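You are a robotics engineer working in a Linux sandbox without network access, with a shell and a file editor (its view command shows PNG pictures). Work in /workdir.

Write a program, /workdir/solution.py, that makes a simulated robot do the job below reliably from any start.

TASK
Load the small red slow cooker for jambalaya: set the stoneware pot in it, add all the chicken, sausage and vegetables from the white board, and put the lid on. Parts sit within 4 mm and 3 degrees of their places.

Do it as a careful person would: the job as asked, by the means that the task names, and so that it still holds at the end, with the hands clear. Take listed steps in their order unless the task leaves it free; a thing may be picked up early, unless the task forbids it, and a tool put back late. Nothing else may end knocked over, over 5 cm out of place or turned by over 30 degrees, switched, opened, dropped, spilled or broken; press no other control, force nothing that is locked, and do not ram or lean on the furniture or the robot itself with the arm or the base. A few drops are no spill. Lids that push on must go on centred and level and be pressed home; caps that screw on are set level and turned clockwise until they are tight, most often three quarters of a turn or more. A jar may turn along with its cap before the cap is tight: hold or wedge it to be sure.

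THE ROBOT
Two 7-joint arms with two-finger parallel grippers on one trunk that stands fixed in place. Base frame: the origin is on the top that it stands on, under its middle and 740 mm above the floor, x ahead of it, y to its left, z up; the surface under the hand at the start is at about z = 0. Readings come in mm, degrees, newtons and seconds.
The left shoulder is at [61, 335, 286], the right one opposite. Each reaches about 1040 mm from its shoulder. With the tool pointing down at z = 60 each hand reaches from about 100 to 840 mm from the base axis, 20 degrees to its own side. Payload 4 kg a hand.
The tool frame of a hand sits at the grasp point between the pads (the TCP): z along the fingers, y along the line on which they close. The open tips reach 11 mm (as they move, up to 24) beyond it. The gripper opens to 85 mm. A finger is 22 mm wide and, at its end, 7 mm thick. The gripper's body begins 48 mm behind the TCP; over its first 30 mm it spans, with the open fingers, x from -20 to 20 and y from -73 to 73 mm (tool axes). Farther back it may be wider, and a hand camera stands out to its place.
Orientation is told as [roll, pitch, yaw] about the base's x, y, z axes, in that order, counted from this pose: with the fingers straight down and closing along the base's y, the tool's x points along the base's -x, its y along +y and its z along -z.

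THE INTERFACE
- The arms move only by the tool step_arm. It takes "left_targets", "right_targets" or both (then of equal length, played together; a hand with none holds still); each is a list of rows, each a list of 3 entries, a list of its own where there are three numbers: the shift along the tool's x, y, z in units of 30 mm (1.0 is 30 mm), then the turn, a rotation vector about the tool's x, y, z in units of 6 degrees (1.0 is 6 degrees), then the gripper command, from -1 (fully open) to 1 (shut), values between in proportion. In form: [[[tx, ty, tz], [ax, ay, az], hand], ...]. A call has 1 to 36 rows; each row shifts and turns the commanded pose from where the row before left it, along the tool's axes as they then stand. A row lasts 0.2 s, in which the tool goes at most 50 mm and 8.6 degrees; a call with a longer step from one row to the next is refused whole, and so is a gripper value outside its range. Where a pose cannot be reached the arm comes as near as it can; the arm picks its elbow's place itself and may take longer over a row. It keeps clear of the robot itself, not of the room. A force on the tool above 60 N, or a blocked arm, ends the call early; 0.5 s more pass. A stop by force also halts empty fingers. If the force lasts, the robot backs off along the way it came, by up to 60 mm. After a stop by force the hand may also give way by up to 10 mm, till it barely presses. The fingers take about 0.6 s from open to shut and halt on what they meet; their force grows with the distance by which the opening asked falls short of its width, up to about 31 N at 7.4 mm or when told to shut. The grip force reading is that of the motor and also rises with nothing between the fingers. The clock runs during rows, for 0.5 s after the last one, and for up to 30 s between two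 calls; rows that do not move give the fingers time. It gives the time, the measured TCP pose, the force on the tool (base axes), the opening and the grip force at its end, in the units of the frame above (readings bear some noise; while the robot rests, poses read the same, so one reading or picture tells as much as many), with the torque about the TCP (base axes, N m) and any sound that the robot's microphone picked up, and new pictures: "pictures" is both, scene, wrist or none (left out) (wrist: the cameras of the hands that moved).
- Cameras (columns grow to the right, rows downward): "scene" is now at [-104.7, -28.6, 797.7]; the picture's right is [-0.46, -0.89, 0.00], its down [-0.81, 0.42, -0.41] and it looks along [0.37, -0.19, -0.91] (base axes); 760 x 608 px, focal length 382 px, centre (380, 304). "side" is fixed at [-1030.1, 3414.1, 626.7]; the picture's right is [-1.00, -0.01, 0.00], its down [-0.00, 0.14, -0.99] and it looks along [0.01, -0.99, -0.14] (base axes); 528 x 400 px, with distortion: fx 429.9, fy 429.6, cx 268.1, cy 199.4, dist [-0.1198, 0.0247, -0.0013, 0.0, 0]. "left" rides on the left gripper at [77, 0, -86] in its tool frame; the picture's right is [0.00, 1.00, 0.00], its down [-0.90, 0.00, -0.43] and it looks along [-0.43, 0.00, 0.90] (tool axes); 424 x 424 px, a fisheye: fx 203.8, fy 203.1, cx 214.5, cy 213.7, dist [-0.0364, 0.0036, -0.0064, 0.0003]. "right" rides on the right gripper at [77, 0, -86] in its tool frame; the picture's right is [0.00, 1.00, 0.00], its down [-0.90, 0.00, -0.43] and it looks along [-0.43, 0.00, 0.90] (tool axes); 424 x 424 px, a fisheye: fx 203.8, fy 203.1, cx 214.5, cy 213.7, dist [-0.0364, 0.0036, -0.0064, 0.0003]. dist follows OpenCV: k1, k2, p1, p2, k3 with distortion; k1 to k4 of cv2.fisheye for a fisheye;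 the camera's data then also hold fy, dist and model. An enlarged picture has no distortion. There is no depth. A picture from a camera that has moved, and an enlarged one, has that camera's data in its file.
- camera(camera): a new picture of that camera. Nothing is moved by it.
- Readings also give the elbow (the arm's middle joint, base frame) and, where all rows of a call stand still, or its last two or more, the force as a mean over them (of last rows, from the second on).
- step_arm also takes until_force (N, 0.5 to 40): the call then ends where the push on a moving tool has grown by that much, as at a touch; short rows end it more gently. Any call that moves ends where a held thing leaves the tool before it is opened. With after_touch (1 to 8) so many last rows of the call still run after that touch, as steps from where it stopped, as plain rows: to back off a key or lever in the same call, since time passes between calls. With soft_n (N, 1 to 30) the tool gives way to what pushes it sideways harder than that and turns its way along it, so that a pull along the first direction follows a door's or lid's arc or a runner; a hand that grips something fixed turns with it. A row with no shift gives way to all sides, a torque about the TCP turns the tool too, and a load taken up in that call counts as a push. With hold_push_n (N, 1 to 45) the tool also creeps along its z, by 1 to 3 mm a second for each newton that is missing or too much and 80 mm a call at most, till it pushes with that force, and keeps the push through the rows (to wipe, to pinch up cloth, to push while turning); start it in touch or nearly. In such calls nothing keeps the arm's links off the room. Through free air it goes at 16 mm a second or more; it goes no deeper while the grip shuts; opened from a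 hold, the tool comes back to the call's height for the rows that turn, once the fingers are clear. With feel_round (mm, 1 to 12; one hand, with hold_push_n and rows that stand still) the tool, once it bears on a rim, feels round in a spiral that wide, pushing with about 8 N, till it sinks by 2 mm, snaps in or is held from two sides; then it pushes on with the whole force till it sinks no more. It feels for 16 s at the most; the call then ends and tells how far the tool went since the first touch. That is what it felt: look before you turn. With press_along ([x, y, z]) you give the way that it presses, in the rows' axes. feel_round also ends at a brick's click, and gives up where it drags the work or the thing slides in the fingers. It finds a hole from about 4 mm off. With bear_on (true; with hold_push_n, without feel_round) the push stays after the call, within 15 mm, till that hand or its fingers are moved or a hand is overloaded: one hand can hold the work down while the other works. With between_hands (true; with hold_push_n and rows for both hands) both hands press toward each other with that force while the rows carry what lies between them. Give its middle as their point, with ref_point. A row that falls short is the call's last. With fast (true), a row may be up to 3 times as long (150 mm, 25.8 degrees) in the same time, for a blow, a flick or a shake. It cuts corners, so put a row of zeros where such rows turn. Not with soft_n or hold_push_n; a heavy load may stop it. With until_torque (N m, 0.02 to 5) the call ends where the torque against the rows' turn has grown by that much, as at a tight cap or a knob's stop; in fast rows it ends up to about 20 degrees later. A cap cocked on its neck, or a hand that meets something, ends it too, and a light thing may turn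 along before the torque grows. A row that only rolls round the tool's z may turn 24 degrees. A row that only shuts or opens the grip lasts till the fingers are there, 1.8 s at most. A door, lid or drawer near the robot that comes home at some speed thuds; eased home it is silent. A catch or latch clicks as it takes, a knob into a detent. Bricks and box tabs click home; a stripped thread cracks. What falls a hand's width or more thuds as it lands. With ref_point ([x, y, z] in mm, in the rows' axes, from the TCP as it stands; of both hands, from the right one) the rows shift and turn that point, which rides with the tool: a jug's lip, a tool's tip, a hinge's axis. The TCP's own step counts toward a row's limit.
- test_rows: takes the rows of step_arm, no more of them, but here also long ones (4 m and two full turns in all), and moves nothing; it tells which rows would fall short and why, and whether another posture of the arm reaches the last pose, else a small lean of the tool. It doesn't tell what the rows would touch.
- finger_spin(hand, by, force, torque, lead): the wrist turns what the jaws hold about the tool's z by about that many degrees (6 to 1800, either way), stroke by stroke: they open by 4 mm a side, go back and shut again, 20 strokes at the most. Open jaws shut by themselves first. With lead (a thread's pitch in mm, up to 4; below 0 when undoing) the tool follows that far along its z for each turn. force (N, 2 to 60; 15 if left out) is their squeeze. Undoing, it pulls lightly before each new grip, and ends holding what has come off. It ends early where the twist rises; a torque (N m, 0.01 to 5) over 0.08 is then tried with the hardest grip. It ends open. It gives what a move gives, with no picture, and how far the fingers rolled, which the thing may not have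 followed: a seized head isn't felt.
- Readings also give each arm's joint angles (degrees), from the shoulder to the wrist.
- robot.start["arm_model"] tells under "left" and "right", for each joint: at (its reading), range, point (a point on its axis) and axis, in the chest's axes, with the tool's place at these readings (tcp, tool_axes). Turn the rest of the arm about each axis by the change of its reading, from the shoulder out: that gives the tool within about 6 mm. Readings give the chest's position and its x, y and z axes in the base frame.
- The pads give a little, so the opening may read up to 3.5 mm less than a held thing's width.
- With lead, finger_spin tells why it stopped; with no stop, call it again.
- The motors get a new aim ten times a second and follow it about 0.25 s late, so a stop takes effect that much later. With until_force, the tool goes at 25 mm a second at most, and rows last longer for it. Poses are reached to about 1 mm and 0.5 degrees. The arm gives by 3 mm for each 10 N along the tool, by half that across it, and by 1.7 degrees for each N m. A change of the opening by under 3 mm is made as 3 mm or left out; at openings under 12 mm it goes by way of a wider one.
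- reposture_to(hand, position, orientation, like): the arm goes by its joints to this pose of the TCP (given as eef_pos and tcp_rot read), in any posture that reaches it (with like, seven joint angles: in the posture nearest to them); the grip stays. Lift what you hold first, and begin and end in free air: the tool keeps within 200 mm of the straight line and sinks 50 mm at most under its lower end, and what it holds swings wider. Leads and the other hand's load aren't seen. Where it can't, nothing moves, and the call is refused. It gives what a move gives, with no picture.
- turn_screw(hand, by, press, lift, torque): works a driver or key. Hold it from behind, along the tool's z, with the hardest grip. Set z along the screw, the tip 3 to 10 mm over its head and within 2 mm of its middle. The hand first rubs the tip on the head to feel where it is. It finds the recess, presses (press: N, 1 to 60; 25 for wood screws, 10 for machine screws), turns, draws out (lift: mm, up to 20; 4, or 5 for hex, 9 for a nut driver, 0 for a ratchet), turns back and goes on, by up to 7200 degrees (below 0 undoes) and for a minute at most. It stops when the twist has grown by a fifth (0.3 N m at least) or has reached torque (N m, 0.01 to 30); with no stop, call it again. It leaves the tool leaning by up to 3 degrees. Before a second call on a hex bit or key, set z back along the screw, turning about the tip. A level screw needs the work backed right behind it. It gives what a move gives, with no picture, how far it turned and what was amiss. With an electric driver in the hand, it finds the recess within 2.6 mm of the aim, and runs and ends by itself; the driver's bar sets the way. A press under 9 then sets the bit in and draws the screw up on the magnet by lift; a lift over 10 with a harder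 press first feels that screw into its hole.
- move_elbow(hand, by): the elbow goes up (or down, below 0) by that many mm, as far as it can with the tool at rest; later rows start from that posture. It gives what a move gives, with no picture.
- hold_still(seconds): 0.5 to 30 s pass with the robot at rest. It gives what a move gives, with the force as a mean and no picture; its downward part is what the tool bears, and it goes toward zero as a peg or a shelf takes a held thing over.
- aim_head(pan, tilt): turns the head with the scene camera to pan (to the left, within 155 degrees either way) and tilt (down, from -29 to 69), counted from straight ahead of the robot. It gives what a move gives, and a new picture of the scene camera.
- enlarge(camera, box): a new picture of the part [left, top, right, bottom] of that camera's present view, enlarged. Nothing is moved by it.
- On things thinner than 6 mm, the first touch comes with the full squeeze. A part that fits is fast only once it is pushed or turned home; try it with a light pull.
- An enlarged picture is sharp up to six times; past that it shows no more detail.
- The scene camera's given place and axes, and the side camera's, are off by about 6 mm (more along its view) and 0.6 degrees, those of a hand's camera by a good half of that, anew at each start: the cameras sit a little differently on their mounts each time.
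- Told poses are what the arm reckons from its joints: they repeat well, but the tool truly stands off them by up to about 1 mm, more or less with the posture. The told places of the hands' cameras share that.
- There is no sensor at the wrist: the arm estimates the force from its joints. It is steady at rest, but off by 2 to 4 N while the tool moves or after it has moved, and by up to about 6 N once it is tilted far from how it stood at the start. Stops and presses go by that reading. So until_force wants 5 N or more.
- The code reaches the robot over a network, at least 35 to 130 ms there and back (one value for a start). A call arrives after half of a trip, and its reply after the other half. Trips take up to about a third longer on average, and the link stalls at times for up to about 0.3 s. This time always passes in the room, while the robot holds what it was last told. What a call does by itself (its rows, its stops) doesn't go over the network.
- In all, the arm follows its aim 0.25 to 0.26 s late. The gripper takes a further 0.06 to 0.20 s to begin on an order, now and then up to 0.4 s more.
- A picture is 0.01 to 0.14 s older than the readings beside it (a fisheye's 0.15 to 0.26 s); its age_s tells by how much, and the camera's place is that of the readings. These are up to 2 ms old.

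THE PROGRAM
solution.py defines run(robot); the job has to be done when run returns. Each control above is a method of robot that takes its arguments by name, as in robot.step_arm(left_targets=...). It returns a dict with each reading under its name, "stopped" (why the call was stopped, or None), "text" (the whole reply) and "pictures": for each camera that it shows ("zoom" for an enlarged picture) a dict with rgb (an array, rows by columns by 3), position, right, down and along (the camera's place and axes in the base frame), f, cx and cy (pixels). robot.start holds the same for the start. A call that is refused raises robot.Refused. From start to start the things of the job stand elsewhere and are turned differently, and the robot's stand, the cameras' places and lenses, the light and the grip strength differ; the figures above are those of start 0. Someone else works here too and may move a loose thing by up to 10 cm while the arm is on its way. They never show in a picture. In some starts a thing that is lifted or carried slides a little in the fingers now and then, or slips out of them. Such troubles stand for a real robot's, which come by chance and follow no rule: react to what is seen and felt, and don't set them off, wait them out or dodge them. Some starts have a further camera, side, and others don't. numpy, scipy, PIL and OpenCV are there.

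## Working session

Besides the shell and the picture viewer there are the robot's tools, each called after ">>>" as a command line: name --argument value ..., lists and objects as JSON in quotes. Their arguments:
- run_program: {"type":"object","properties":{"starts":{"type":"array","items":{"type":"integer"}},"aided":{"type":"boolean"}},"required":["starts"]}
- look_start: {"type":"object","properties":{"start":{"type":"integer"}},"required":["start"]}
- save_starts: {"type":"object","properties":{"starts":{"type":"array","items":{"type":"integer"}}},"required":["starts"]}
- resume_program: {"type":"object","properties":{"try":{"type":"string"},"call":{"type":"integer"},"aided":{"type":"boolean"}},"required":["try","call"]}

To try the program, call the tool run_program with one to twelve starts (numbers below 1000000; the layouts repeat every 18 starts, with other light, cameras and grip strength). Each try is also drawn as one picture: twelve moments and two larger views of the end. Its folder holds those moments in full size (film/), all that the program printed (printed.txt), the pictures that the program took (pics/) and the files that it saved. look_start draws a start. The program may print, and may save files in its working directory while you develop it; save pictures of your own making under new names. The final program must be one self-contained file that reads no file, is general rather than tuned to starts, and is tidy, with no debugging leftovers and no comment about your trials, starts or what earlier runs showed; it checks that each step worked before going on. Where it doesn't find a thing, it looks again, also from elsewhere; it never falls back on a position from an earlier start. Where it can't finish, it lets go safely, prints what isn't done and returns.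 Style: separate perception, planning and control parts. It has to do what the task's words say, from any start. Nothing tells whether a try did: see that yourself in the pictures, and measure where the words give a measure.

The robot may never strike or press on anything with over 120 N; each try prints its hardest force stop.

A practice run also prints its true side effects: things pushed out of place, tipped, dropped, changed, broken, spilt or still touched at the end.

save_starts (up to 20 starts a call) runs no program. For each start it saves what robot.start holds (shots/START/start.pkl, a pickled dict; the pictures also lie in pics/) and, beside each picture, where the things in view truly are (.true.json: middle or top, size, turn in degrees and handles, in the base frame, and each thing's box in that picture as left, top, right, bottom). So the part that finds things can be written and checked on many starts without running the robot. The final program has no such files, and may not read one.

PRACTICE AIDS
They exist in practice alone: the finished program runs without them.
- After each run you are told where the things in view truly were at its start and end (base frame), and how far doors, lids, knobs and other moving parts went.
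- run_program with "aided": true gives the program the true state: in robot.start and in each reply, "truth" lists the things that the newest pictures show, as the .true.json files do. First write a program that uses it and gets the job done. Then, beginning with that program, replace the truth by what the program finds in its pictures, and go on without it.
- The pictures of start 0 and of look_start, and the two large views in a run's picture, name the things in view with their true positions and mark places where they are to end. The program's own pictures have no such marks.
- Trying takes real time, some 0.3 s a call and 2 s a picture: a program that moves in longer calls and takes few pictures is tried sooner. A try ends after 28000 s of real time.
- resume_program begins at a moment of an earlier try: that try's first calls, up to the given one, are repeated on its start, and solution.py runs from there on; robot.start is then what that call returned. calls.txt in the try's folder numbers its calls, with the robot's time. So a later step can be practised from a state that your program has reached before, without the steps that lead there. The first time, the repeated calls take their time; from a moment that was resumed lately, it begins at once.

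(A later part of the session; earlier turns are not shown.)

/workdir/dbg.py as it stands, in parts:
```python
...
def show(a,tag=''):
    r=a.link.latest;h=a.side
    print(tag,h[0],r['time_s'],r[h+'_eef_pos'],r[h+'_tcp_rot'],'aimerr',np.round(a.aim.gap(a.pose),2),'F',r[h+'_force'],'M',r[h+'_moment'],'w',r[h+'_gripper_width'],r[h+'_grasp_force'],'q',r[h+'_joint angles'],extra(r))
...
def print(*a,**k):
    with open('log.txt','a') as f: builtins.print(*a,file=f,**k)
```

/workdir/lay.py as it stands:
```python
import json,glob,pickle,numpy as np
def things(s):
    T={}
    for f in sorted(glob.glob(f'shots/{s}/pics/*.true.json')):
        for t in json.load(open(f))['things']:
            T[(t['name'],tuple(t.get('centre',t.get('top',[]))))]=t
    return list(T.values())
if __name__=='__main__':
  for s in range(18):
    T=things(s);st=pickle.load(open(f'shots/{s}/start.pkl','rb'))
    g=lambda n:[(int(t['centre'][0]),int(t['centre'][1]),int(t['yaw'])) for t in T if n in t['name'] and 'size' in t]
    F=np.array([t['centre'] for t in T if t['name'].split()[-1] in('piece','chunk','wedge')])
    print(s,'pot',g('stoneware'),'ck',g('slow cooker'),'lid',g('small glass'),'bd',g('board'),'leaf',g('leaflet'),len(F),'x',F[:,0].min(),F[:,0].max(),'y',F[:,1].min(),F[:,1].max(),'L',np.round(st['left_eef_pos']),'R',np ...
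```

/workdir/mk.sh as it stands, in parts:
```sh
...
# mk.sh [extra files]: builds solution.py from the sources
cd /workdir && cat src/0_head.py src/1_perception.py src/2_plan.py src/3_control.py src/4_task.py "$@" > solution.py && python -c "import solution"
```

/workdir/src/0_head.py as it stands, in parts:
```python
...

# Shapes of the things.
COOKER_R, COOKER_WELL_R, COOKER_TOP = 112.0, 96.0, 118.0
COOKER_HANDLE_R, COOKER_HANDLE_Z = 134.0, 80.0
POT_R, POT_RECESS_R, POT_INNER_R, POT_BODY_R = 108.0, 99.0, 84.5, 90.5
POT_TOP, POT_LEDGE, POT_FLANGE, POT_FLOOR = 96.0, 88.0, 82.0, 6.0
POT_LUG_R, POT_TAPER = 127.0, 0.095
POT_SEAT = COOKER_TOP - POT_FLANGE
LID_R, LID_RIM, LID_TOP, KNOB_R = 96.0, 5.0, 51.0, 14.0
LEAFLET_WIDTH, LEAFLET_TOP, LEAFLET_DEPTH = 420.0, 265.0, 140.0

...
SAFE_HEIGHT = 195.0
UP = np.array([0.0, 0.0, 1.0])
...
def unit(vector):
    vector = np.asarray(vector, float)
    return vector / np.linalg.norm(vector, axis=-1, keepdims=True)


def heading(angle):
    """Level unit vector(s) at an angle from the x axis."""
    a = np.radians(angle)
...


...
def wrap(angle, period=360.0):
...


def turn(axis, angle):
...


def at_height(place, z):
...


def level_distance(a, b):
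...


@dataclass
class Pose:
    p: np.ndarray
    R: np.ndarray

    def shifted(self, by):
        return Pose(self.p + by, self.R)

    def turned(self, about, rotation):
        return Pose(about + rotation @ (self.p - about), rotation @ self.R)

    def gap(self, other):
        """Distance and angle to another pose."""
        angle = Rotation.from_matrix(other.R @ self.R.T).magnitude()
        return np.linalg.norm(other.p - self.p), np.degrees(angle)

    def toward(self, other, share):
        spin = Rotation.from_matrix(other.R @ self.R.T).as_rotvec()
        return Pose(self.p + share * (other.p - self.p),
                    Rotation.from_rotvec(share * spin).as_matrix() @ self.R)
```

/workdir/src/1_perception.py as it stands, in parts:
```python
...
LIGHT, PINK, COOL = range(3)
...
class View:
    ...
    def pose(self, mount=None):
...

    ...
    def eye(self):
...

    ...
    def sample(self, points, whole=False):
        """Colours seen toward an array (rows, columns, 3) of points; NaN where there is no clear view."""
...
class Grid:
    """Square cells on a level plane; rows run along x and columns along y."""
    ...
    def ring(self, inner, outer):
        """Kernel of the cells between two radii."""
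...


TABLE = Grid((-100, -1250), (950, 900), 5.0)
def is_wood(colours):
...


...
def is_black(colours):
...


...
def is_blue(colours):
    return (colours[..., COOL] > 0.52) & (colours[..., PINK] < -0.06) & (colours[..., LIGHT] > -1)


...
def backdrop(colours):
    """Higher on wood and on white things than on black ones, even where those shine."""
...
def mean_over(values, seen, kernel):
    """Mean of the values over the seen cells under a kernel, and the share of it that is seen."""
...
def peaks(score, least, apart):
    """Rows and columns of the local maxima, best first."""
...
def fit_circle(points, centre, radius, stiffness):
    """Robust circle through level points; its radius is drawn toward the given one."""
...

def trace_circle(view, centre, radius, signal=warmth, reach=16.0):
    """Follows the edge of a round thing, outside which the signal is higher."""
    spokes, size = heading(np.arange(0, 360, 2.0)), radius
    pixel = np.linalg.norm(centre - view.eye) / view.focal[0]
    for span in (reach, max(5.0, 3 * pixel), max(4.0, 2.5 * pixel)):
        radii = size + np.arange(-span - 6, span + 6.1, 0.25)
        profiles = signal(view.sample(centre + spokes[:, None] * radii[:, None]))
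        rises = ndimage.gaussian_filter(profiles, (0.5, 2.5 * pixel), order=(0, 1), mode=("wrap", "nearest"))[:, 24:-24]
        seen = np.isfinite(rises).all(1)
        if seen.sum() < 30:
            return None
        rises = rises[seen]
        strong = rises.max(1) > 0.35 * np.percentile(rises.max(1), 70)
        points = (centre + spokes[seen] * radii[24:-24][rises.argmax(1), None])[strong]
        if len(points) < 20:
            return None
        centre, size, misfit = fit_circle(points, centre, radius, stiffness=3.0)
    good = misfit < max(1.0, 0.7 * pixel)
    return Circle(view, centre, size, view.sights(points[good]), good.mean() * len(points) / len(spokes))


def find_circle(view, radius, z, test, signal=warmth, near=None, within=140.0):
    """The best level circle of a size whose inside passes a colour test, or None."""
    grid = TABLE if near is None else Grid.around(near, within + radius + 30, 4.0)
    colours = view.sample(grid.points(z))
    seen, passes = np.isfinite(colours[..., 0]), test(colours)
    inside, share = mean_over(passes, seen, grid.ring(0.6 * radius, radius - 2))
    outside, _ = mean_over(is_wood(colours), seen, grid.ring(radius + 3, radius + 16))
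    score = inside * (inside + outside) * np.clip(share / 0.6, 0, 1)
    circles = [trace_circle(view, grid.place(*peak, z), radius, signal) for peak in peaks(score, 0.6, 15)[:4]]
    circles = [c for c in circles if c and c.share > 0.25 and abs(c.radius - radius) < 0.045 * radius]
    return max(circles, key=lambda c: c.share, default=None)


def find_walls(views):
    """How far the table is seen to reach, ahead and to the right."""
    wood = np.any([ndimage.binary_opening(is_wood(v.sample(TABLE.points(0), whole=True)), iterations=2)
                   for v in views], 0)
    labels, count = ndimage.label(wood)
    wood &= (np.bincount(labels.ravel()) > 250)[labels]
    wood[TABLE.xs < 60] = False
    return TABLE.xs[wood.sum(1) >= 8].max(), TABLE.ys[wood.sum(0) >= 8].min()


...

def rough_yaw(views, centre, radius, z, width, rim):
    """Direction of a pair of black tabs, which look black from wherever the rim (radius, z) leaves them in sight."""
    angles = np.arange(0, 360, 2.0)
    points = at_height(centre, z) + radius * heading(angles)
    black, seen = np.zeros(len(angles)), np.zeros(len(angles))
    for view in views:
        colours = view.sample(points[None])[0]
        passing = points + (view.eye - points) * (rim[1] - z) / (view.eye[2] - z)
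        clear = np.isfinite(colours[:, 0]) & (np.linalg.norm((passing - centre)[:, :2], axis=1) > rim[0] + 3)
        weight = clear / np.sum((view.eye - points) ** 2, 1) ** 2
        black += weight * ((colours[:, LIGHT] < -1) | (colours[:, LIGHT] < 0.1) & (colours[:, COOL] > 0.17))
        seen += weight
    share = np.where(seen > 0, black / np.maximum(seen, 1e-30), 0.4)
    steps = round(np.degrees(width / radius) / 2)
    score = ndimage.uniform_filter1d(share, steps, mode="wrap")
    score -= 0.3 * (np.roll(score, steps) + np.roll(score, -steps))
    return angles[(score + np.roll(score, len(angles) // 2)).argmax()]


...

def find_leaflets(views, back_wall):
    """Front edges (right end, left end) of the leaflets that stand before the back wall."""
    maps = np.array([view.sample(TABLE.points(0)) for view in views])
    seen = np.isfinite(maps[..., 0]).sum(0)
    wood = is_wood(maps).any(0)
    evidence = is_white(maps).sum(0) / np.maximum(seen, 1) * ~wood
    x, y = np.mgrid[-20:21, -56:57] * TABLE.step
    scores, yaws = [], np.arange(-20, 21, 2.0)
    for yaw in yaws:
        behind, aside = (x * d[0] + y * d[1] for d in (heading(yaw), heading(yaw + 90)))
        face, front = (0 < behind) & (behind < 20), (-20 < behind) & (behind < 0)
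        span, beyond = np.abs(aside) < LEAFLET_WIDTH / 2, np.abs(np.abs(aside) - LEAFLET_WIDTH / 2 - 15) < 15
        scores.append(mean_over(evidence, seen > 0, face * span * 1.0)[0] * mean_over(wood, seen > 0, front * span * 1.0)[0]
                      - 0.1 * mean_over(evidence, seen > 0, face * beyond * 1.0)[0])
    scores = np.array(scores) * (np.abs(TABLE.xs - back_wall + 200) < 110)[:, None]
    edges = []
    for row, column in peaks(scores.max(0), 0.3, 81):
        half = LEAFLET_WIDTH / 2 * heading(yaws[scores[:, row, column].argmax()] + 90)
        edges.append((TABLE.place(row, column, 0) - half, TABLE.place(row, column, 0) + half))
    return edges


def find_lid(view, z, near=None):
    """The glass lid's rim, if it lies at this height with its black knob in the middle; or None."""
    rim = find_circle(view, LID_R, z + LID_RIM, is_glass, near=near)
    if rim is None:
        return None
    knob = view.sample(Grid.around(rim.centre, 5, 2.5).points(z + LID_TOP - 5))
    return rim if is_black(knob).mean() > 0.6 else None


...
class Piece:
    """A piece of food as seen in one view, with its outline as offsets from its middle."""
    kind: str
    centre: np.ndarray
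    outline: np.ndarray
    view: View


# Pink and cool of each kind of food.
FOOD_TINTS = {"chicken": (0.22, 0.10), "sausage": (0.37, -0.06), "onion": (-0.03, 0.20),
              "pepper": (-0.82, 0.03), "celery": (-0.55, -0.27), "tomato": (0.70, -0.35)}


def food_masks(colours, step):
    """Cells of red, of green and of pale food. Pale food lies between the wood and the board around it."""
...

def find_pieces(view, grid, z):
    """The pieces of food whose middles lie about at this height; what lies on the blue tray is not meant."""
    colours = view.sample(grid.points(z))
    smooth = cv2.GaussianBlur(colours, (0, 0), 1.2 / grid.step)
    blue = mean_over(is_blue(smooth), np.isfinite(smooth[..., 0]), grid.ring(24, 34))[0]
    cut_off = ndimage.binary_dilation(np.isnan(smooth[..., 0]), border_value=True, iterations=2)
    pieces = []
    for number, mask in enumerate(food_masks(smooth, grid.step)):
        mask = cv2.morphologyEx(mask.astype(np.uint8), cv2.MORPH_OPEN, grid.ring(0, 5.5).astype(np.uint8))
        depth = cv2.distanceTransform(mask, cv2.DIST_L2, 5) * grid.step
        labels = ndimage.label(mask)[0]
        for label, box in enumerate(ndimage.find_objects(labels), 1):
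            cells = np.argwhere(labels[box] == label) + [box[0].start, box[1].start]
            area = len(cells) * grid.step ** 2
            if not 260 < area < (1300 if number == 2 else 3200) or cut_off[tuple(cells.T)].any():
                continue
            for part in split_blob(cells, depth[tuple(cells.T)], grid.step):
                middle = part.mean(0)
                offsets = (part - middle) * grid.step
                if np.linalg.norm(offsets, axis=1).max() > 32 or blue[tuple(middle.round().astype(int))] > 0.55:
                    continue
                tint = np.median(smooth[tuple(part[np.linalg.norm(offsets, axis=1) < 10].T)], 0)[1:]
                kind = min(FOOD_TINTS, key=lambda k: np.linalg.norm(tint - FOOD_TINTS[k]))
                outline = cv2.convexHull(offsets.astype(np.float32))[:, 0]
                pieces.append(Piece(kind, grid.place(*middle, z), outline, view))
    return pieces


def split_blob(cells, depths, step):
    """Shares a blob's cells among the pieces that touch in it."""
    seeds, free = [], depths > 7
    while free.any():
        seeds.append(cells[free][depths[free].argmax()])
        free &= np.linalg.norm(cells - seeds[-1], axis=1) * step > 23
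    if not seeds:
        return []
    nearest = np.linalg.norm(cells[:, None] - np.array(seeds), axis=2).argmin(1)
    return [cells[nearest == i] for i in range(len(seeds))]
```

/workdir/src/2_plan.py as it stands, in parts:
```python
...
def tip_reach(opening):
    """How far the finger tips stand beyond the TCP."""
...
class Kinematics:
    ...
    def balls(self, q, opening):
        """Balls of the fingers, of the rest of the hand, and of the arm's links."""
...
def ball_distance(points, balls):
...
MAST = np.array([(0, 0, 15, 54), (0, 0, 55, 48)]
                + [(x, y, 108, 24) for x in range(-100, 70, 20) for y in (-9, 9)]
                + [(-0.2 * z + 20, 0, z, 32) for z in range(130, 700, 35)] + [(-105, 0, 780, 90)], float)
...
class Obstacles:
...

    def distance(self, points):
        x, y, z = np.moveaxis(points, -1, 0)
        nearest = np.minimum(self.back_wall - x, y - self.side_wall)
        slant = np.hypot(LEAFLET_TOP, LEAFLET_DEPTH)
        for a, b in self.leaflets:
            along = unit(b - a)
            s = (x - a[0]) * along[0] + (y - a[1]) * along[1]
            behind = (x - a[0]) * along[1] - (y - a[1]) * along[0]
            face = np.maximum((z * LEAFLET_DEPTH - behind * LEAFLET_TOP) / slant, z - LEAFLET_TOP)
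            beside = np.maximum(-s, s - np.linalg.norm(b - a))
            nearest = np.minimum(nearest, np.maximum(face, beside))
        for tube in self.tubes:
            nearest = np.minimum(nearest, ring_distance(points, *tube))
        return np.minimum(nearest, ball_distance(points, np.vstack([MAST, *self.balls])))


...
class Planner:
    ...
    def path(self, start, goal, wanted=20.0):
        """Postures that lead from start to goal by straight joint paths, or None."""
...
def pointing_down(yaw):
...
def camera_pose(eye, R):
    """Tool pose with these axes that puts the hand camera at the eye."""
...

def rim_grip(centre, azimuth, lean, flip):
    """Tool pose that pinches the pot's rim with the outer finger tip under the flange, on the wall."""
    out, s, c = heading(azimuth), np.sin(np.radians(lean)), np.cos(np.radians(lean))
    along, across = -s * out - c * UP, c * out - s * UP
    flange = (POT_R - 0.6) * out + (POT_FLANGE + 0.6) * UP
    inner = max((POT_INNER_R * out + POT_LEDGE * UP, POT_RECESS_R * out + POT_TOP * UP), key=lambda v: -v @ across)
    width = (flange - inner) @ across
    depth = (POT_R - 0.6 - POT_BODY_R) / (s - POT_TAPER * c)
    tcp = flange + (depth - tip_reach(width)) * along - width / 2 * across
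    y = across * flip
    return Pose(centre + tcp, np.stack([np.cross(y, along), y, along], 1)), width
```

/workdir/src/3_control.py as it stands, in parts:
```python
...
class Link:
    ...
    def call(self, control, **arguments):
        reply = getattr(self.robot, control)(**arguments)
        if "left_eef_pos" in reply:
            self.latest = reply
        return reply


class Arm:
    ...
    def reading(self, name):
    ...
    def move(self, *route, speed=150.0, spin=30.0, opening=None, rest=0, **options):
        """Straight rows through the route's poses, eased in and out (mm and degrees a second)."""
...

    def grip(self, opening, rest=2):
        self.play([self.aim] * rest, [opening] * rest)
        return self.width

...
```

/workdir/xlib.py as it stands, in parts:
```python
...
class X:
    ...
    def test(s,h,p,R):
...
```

```bash
cd /workdir && python - <<'E'
import re
p='src/0_head.py';s=open(p).read()
s=s.replace('''# Shapes of the things.
COOKER_R, COOKER_WELL_R, COOKER_TOP = 112.0, 96.0, 118.0''','''# What the leaflet puts into the pot, in its order.
RECIPE = {"chicken": 2, "sausage": 3, "onion": 1, "pepper": 1, "celery": 2, "tomato": 2}

# Shapes of the things.
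COOKER_R, COOKER_WELL_R, COOKER_TOP = 114.0, 96.0, 118.0''')
s=s.replace('''LID_R, LID_RIM, LID_TOP, KNOB_R = 96.0, 5.0, 51.0, 14.0
''','''LID_R, LID_DOME, LID_TOP, KNOB_R = 96.0, 28.0, 51.0, 14.0
BOARD_TOP, FOOD_MIDDLE, FOOD_R = 8.0, 15.0, 16.0
''')
open(p,'w').write(s.rstrip()+'\n\n\n')

p='src/1_perception.py';s=open(p).read()
s=s.replace('''(colours[..., COOL] > 0.52) & (colours[..., PINK] < -0.06)''','''(colours[..., COOL] > 0.48) & (colours[..., PINK] < 0)''')
s=s.replace('''@dataclass
class Circle:''','''@dataclass
class Rim:
    """The edge of a round thing: its inside passes the test, and the signal rises outside it."""
    radius: float
    z: float
    test: callable
    signal: callable


@dataclass
class Tabs:
    """A pair of black handles, by where their sides show best."""
    radii: tuple
    z: float
    width: float


COOKER_RIM, COOKER_HANDLES = Rim(114.0, 116.5, is_white, warmth), Tabs((119.0, 129.0), 75.0, 58.0)
POT_RIM, POT_LUGS = Rim(107.4, 92.5, is_black, backdrop), Tabs((113.0, 123.0), 96.0, 50.0)
LID_RIM, KNOB_RIM = Rim(97.0, 3.0, is_glass, warmth), Rim(14.3, 48.0, is_black, brightness)


@dataclass
class Vessel:
    """A round thing: the middle of its foot, and the direction of its handles."""
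    centre: np.ndarray
    yaw: float = None


@dataclass
class Circle:''')
s=s.replace('''def trace_circle(view, centre, radius, signal=warmth, reach=16.0):
    """Follows the edge of a round thing, outside which the signal is higher."""
    spokes, size = heading(np.arange(0, 360, 2.0)), radius
''','''def trace_circle(view, rim, foot, reach=16.0):
    """Follows the rim of a thing that stands near this place; None if too little of it shows."""
    spokes, centre, size = heading(np.arange(0, 360, 2.0)), foot + rim.z * UP, rim.radius
''')
s=s.replace("profiles = signal(view","profiles = rim.signal(view").replace("fit_circle(points, centre, radius, stiffness=3.0)","fit_circle(points, centre, rim.radius, stiffness=3.0)")
a=s.index('def find_circle(');b=s.index('def find_walls(')
s=s[:a]+'''def find_circle(view, rim, base=0.0, near=None, within=140.0):
    """The rim of a thing that stands at this height, or None."""
    grid = TABLE if near is None else Grid.around(near, within + rim.radius + 30, 4.0)
    colours = view.sample(grid.points(base + rim.z))
    seen = np.isfinite(colours[..., 0])
    inside, share = mean_over(rim.test(colours), seen, grid.ring(0.6 * rim.radius, rim.radius - 2))
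    outside, _ = mean_over(is_wood(colours), seen, grid.ring(rim.radius + 3, rim.radius + 16))
    score = inside * (inside + outside) * np.clip(share / 0.6, 0, 1)
    circles = [trace_circle(view, rim, grid.place(*peak, base)) for peak in peaks(score, 0.6, 15)[:4]]
    circles = [c for c in circles if c and c.share > 0.25 and abs(c.radius - rim.radius) < 0.045 * rim.radius]
    return max(circles, key=lambda c: c.share, default=None)


def agreed_vessel(circles):
    """The thing on the table that most of these circles show, or None."""
    circles = [c for c in circles if c]
    groups = [[b for b in circles if level_distance(a.centre, b.centre) < 20] for a in circles]
    best = max(groups, key=lambda group: sum(c.share ** 2 for c in group), default=[])
    if sum(c.share for c in best) < 0.45:
        return None
    weights = [c.share ** 2 / np.sum((c.view.eye - c.centre) ** 2) for c in best]
    return Vessel(at_height(np.average([c.centre for c in best], 0, weights), 0))


def stands_there(view, rim, vessel):
    """Whether a view, even a slanting or partly blocked one, shows the rim where it is thought to be."""
    circle = trace_circle(view, rim, vessel.centre)
    print('  stands',circle and (round(circle.share,2),circle.centre-vessel.centre,round(circle.radius,1)))  #D
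    return bool(circle) and circle.share > 0.1 and level_distance(circle.centre, vessel.centre) < 7


'''+s[b:]
a=s.index('def rough_yaw(');b=s.index('def find_leaflets(')
s=s[:a]+'''def rough_yaw(views, foot, rim, tabs):
    """Direction of a pair of tabs, which look black from wherever the rim leaves them in sight."""
    angles, radius = np.arange(0, 360, 2.0), tabs.radii[1] - 3
    points = foot + tabs.z * UP + radius * heading(angles)
    black, seen = np.zeros(len(angles)), np.zeros(len(angles))
    for view in views:
        colours = view.sample(points[None])[0]
        passing = points + (view.eye - points) * (rim.z - tabs.z) / (view.eye[2] - points[0, 2])
        clear = np.isfinite(colours[:, 0]) & (np.linalg.norm((passing - foot)[:, :2], axis=1) > rim.radius + 3)
        weight = clear / np.sum((view.eye - points) ** 2, 1) ** 2
        black += weight * ((colours[:, LIGHT] < -1) | (colours[:, LIGHT] < 0.1) & (colours[:, COOL] > 0.17))
        seen += weight
    share = np.where(seen > 0, black / np.maximum(seen, 1e-30), 0.4)
    steps = round(np.degrees(tabs.width / radius) / 2)
    score = ndimage.uniform_filter1d(share, steps, mode="wrap")
    score -= 0.3 * (np.roll(score, steps) + np.roll(score, -steps))
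    return angles[(score + np.roll(score, len(angles) // 2)).argmax()]


def trace_tab(view, foot, yaw, tabs):
    """Direction of a tab from the middle of its vessel, by its two sides; None if they don't show."""
    offsets = np.arange(-tabs.width / 2 - 24, tabs.width / 2 + 24, 0.25)
    points = (foot + tabs.z * UP + np.linspace(*tabs.radii, 12)[:, None, None] * heading(yaw)
              + offsets[:, None] * heading(yaw + 90))
    rises = ndimage.gaussian_filter1d(backdrop(view.sample(points)).mean(0), 5, order=1, mode="nearest")
    if not np.isfinite(rises).all():
        return None
    first, second = np.meshgrid(np.arange(len(offsets)), np.arange(len(offsets)), indexing="ij")
    fits = np.abs(offsets[second] - offsets[first] - tabs.width) < 5
    strength = np.where(fits, np.sqrt(np.maximum(-rises[first], 0) * np.maximum(rises[second], 0)), 0)
    if strength.max() < 0.006:
        return None
    sides = offsets[list(np.unravel_index(strength.argmax(), strength.shape))]
    return yaw + np.degrees(np.arctan2(sides.mean(), np.mean(tabs.radii)))


def find_yaw(views, foot, rim, tabs):
    """Direction of a pair of tabs, each traced from the nearest view; None if they don't show or disagree."""
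    rough, found = rough_yaw(views, foot, rim, tabs), []
    for yaw in (rough, rough + 180):
        view = min(views, key=lambda v: level_distance(v.eye, foot + tabs.radii[0] * heading(yaw)))
        traced = trace_tab(view, foot, yaw, tabs)
        found += [] if traced is None else [traced - yaw]
    print('  yaw',rough,np.array(found))  #D
    return rough + np.mean(found) if found and np.ptp(found) < 3 else None


def find_pot(view, near):
    """The pot, from a view above it; None if it isn't at the height of the given place."""
    circle = find_circle(view, POT_RIM, near[2], near)
    print('  pot circle',circle and (round(circle.share,2),circle.centre,round(circle.radius,1)))  #D
    if circle is None or circle.share < 0.35:
        return None
    foot = at_height(circle.centre, near[2])
    return Vessel(foot, find_yaw([view], foot, POT_RIM, POT_LUGS))


'''+s[b:]
a=s.index('def find_lid(');b=s.index('@dataclass\nclass Piece')
s=s[:a]+'''def find_lid(view, near=None):
    """The rim of the glass lid, if that lies on the table with its black knob in the middle; or None."""
    circle = find_circle(view, LID_RIM, near=near)
    if circle is None:
        return None
    knob = view.sample(Grid.around(circle.centre, 5, 2.5).points(KNOB_RIM.z))
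    return circle if is_black(knob).mean() > 0.6 else None


'''+s[b:]
s=s.replace('''@dataclass
class Piece:''','''@dataclass(eq=False)
class Piece:''')
s=s.replace('''    outline: np.ndarray
    view: View
''','''    outline: np.ndarray
    view: View

    @property
    def slant(self):
        """How far from straight down it was seen, in degrees."""
        return np.degrees(np.arctan2(level_distance(self.view.eye, self.centre), self.view.eye[2] - self.centre[2]))
''')
a=s.index('def find_pieces(');b=s.index('def split_blob(')
s=s[:a]+'''def find_pieces(view, grid):
    """The pieces of food on the table and the board; what lies on the blue tray is not meant."""
    smooth = cv2.GaussianBlur(view.sample(grid.points(FOOD_MIDDLE)), (0, 0), 1.2 / grid.step)
    masks, seen = food_masks(smooth, grid.step), np.isfinite(smooth[..., 0])
    blue = mean_over(is_blue(smooth), seen & ~masks[0], grid.ring(28, 40))[0]
    cut_off = ndimage.binary_dilation(~seen, border_value=True, iterations=2)
    pieces = []
    for mask, pale in zip(masks, (False, False, True)):
        mask = cv2.morphologyEx(mask.astype(np.uint8), cv2.MORPH_OPEN, grid.ring(0, 5.5).astype(np.uint8))
        depth = cv2.distanceTransform(mask, cv2.DIST_L2, 5) * grid.step
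        labels = ndimage.label(mask)[0]
        for label, box in enumerate(ndimage.find_objects(labels), 1):
            cells = np.argwhere(labels[box] == label) + [box[0].start, box[1].start]
            if not 260 < len(cells) * grid.step ** 2 < (1300 if pale else 3200) or cut_off[tuple(cells.T)].any():
                continue
            for part in split_blob(cells, depth[tuple(cells.T)], grid.step):
                middle = part.mean(0)
                centre, offsets = grid.place(*middle, FOOD_MIDDLE), (part - middle) * grid.step
                radii = np.linalg.norm(offsets, axis=1)
                if radii.max() > 32 or blue[tuple(middle.round().astype(int))] > 0.55:
                    continue
                tint = np.median(smooth[tuple(part[radii < 10].T)], 0)[1:]
                kind = min(FOOD_TINTS, key=lambda k: np.linalg.norm(tint - FOOD_TINTS[k]))
                if pale and not stands_out(view, centre, tint):
                    continue
                pieces.append(Piece(kind, centre, cv2.convexHull(offsets.astype(np.float32))[:, 0], view))
    return pieces


def stands_out(view, centre, tint):
    """Whether a pale patch is a thing of its own: greener than what is around it, and unlike most of that."""
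    around = view.sample(centre + np.linspace(22, 27, 4)[:, None, None] * heading(np.arange(0, 360, 6.0)))
    around = around[np.isfinite(around[..., 0])]
    return tint[0] - np.median(around[:, PINK]) < -0.016 and np.mean(np.abs(around[:, COOL] - tint[1]) > 0.06) > 0.75


'''+s[b:]
s=s.rstrip()+'''


def read_ground(view, points):
    """Shares of these points that are raised (board or tray), and that other food takes up."""
    colours = view.sample(points)
    return 1 - is_wood(colours).mean(), np.mean((colours[..., PINK] > 0.13) | (colours[..., PINK] < -0.3))


def find_contents(view, pot):
    """Places on the pot's floor that food takes up."""
    points = Grid.around(pot.centre, POT_INNER_R, 4.0).points(pot.centre[2] + POT_FLOOR + FOOD_MIDDLE)
    colours = view.sample(points)
    taken = (np.linalg.norm((points - pot.centre)[..., :2], axis=2) < POT_INNER_R - 8) & (colours[..., LIGHT] > -1.5)
    taken &= (np.abs(colours[..., PINK]) > 0.16) | (colours[..., LIGHT] > -0.3)
    return points[ndimage.binary_opening(taken, np.ones((3, 3)))]


@dataclass
class Scene:
    """What is known of the room and of the things in it."""
    walls: tuple
    leaflets: list = field(default_factory=list)
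    cooker: Vessel = None
    pot: Vessel = None
    lid: Vessel = None
    food: list = field(default_factory=list)

    def note(self, pieces):
        """Lists pieces of food in place of their earlier sightings."""
        for piece in pieces:
            self.food = [p for p in self.food if level_distance(p.centre, piece.centre) > 20] + [piece]


'''
open(p,'w').write(s)

p='src/2_plan.py';s=open(p).read()
a=s.index('@dataclass\nclass Obstacles');b=s.index('    def distance(self, points):')
s=s[:a]+'''def tab_balls(vessel, angle, radius, aside, z, size):
    """Balls for a pair of parts that stand out of a vessel, at an angle from its handles."""
    yaw = vessel.yaw + angle
    return np.array([(*vessel.centre + r * heading(yaw) + s * heading(yaw + 90) + z * UP, size)
                     for r in (-radius, radius) for s in (-aside, 0, aside)])


class Obstacles:
    """What the arms must keep off, as simple solids: the scene without the thing to be handled, and further balls."""

    def __init__(self, scene, balls=(), without=None):
        (self.back_wall, self.side_wall), self.leaflets = scene.walls, scene.leaflets
        cooker, pot, lid = (None if thing is without else thing for thing in (scene.cooker, scene.pot, scene.lid))
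        self.tubes, balls = [], [MAST, *balls]
        if cooker:
            self.tubes += [(cooker.centre, COOKER_WELL_R, COOKER_R, COOKER_TOP)]
            if cooker.yaw is not None:
                balls += [tab_balls(cooker, 0, 120, 20, 70, 15), tab_balls(cooker, 90, 114, 25, 50, 15)]
        if pot:
            self.tubes += [(pot.centre, POT_INNER_R - 2, POT_R, pot.centre[2] + POT_TOP)]
            if pot.yaw is not None:
                balls += [tab_balls(pot, 0, 116, 16, POT_TOP - 10, 11)]
        if lid:
            self.tubes += [(lid.centre, 0, r, lid.centre[2] + z)
                           for r, z in ((LID_R, 12), (0.7 * LID_R, LID_DOME), (KNOB_R, LID_TOP))]
        self.balls = np.vstack(balls)

    def in_sight(self, eye, place):
        """Whether a place is in the open, and the line from it to the eye clear."""
        return self.distance(np.linspace(place, eye, 40)[:30]).min() > 0

'''+s[b:]
s=s.replace("ball_distance(points, np.vstack([MAST, *self.balls]))","ball_distance(points, self.balls)")
s=s.replace('''def rim_grip(centre, azimuth, lean, flip):
    """Tool pose that pinches the pot's rim with the outer finger tip under the flange, on the wall."""
    out, s, c = heading(azimuth), np.sin(np.radians(lean)), np.cos(np.radians(lean))''','''def look_poses(target, distance, lean, yaws):
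    """Tool poses whose camera looks at the target from a distance, along lines that lean so far from upright."""
    tilts = [turn(heading(azimuth), lean) for azimuth in (range(0, 360, 45) if lean else [0])]
    return [camera_pose(target + distance * tilt @ UP, tilt @ pointing_down(yaw)) for tilt in tilts for yaw in yaws]


def backed(pose, distance):
    """The pose drawn back along the fingers."""
    return pose.shifted(-distance * pose.R[:, 2])


def rim_grip(centre, azimuth, flip, lean=40.0):
    """Tool pose that pinches the pot's rim with the outer finger tip under the flange, on the wall."""
    out, s, c = heading(azimuth), np.sin(np.radians(lean)), np.cos(np.radians(lean))''')
s=s.replace("    return Pose(centre + tcp, np.stack([np.cross(y, along), y, along], 1)), width","    return Pose(centre + tcp, np.stack([np.cross(y, along), y, along], 1))")
s=s.rstrip()+'''


def pot_release(pose):
    """From where the outer finger rests on the cooker: tilt the pot's far side down, open, slip out, back off."""
    out = -unit(pose.R[:, 2] * [1, 1, 0])
    tilted = pose.shifted(3 * UP)
    tilted = tilted.turned(backed(tilted, -tip_reach(20)).p, turn(np.cross(out, UP), 7.5))
    opened = tilted.shifted(-6 * tilted.R[:, 1] * np.sign(tilted.R[:, 1] @ out))
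    clear = opened.shifted(26 * out)
    return [tilted, opened, clear, backed(clear, 60)]


def pot_routes(pot, cooker):
    """Ways to carry the pot: before the grip, the grip, five poses aloft, in the cooker, and the release."""
    routes, costs = [], []
    least = wrap(cooker.yaw - pot.yaw, 180)
    twists = (least, least - np.copysign(180, least))
    for aside, lug, flip, twist in itertools.product(range(30, 151, 8), (0, 180), (-1, 1), twists):
        def held(share, z):
            place = pot.centre + share * (cooker.centre - pot.centre)
            return rim_grip(at_height(place, z), pot.yaw + lug + aside + share * twist, flip)
        grip, lowest = held(0, 0), held(1, POT_SEAT + 26)
        aloft = [held(share, COOKER_TOP + 28) for share in np.linspace(0, 1, 5)]
        routes.append([backed(grip, 70), grip, *aloft, lowest, *pot_release(lowest)])
        costs.append(0.02 * abs(twist))
    return routes, costs


def lug_routes(pot, cooker):
    """Ways to pinch the seated pot across a lug and slide it to its place: above, pinch, slid, above."""
    twist = turn(UP, 1.15 * wrap(cooker.yaw - pot.yaw, 180))
    shift = (cooker.centre - pot.centre) * [1, 1, 0]
    routes = []
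    for yaw, flip in itertools.product((pot.yaw, pot.yaw + 180), (-90, 90)):
        middle = pot.centre + (POT_INNER_R + POT_LUG_R) / 2 * heading(yaw) + (POT_TOP + 5) * UP
        pinch = Pose(middle, pointing_down(yaw + flip))
        slid = pinch.turned(pot.centre, twist).shifted(shift)
        routes.append([backed(pinch, 60), pinch, slid, backed(slid, 60)])
    return routes, np.zeros(len(routes))


def piece_routes(piece, pitches, rolls):
    """Ways to take a piece of food (before the grip, the grip, lifted, drawn back), with costs and openings."""
    yaws = np.arange(0, 180, 7.5)
    extents = piece.outline @ heading(yaws + 90)[:, :2].T
    widths, middles = np.ptp(extents, axis=0), (extents.max(0) + extents.min(0)) / 2
    unsteady = widths - ndimage.minimum_filter1d(widths, 7, mode="wrap")
    choices = []
    for yaw, width, middle, wobble in zip(yaws, widths, middles, unsteady):
        place = at_height(piece.centre + middle * heading(yaw + 90), BOARD_TOP)
        aside = np.linspace(width / 2 + 4, width / 2 + 20, 9)
        footprint = (place + np.linspace(-14, 14, 9)[:, None, None] * heading(yaw)
                     + np.r_[-aside, aside][:, None] * heading(yaw + 90))
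        raised, taken = read_ground(piece.view, footprint)
        ground = BOARD_TOP if raised > 0.06 else 0.0
        choices.append((2 * wobble + 0.3 * width + 0.5 * ground + 60 * taken, yaw, at_height(place, ground), width))
    routes, costs, openings = [], [], []
    for cost, yaw, place, width in sorted(choices, key=lambda c: c[0])[:12]:
        for flip, pitch, roll in itertools.product((0, 180), pitches, rolls):
            R = turn(heading(yaw + 90), pitch) @ turn(heading(yaw), roll) @ pointing_down(yaw + flip)
            dip = 11 * abs(R[2, 0]) + (width / 2 + 18) * abs(R[2, 1])
            tips = place + 11 * R[:, 2] * [1, 1, 0] + (2.5 + dip) * UP
            grip = backed(Pose(tips, R), tip_reach(20))
            routes.append([backed(grip, 85), grip, grip.shifted(12 * UP), backed(grip.shifted(12 * UP), 85)])
            costs.append(cost + 0.12 * abs(pitch) + 0.4 * abs(roll))
            openings.append(width + 20)
    return routes, costs, openings


def drop_routes(pot, contents):
    """Ways to let a piece go just over a free part of the pot's floor: above the pot, and in it."""
    spots = [pot.centre + r * heading(a) for r, step in ((0, 360), (22, 60), (42, 30)) for a in range(0, 360, step)]
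    free = [min(np.linalg.norm((contents - spot)[:, :2], axis=1).min(initial=24), 24) for spot in spots]
    routes, costs = [], []
    for i in np.argsort(-np.array(free), kind="stable")[:12]:
        for yaw in range(0, 360, 30):
            low = Pose(spots[i] + (POT_FLOOR + 27 + tip_reach(20)) * UP, pointing_down(yaw))
            routes.append([Pose(at_height(low.p, SAFE_HEIGHT), low.R), low])
            costs.append(-0.5 * free[i] - 0.03 * level_distance(spots[i], pot.centre))
    return routes, costs


def lid_routes(lid, pot):
    """Ways to carry the lid by its knob: before the grip, the grip, aloft, over the pot, on the pot."""
    routes, costs = [], []
    to_tcp = (LID_TOP - 15 + tip_reach(2 * KNOB_R)) * UP
    for yaw, twist in itertools.product(range(0, 360, 20), (-60, -30, 0, 30, 60)):
        grip = Pose(lid.centre + to_tcp, pointing_down(yaw))
        seated = Pose(pot.centre + POT_LEDGE * UP + to_tcp, pointing_down(yaw + twist))
        over = seated.shifted(35 * UP)
        routes.append([backed(grip, 85), grip, Pose(at_height(grip.p, over.p[2]), grip.R), over, seated])
        costs.append(0.04 * abs(twist))
    return routes, costs


'''
open(p,'w').write(s)

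p='src/3_control.py';s=open(p).read()
s=s.replace('''    def grip(self, opening, rest=2):''','''    def feel(self, goal, slack=1.0, speed=20.0, force=7.0):
        """Goes to the goal but stops at a touch. A stop short of the slack counts if it recurs. Gives the way left."""
        left = np.inf
        for _ in range(4):
            stopped = self.move(goal, speed=speed, until_force=force)
            before, left = left, self.aim.gap(goal)[0]
            print('  feel',round(left,1),stopped and stopped[:70],self.reading('force'))  #D
            if not stopped or left < slack or before - left < 3:
                break
        return left

    def grip(self, opening, rest=2):''')
s=s.replace('''            self.latest = reply
''','''            self.latest = reply
        watch(self,control,reply)  #D
''')
open(p,'w').write(s.rstrip()+'\n\n\n')
E
python - <<'E'
import sys;sys.path.insert(0,'/workdir')
import numpy as np,os
from lay import things
for s in range(18):
    T={}
    for k in map(int,os.listdir('/workdir/shots')):
        if k%18==s:
            for t in things(k):
                if 'size' in t and t['name'].split()[-1] in('piece','chunk','wedge'): T[tuple(np.round(np.array(t['centre'][:2])/3))]=t['centre']
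    P=np.array(list(T.values()));D=np.linalg.norm(P[:,None,:2]-P[:,:2],axis=2);D[D<8]=999
    print(s,len(P),np.sort(D.min(1))[:4].round(),end=' | ')
E
```

```text
0 11 [52. 52. 54. 54.] | 1 11 [67. 67. 74. 74.] | 2 11 [62. 62. 67. 72.] | 3 11 [59. 59. 61. 61.] | 4 11 [50. 50. 80. 80.] | 5 11 [69. 69. 75. 75.] | 6 11 [59. 59. 60. 60.] | 7 11 [31. 31. 71. 75.] | 8 11 [56. 56. 65. 65.] | 9 11 [70. 70. 75. 75.] | 10 12 [58. 58. 62. 64.] | 11 11 [62. 62. 66. 76.] | 12 12 [67. 67. 73. 73.] | 13 11 [56. 56. 58. 60.] | 14 11 [55. 55. 67. 67.] | 15 11 [57. 57. 67. 67.] | 16 12 [52. 52. 54. 54.] | 17 12 [72. 72. 75. 75.] | 
```

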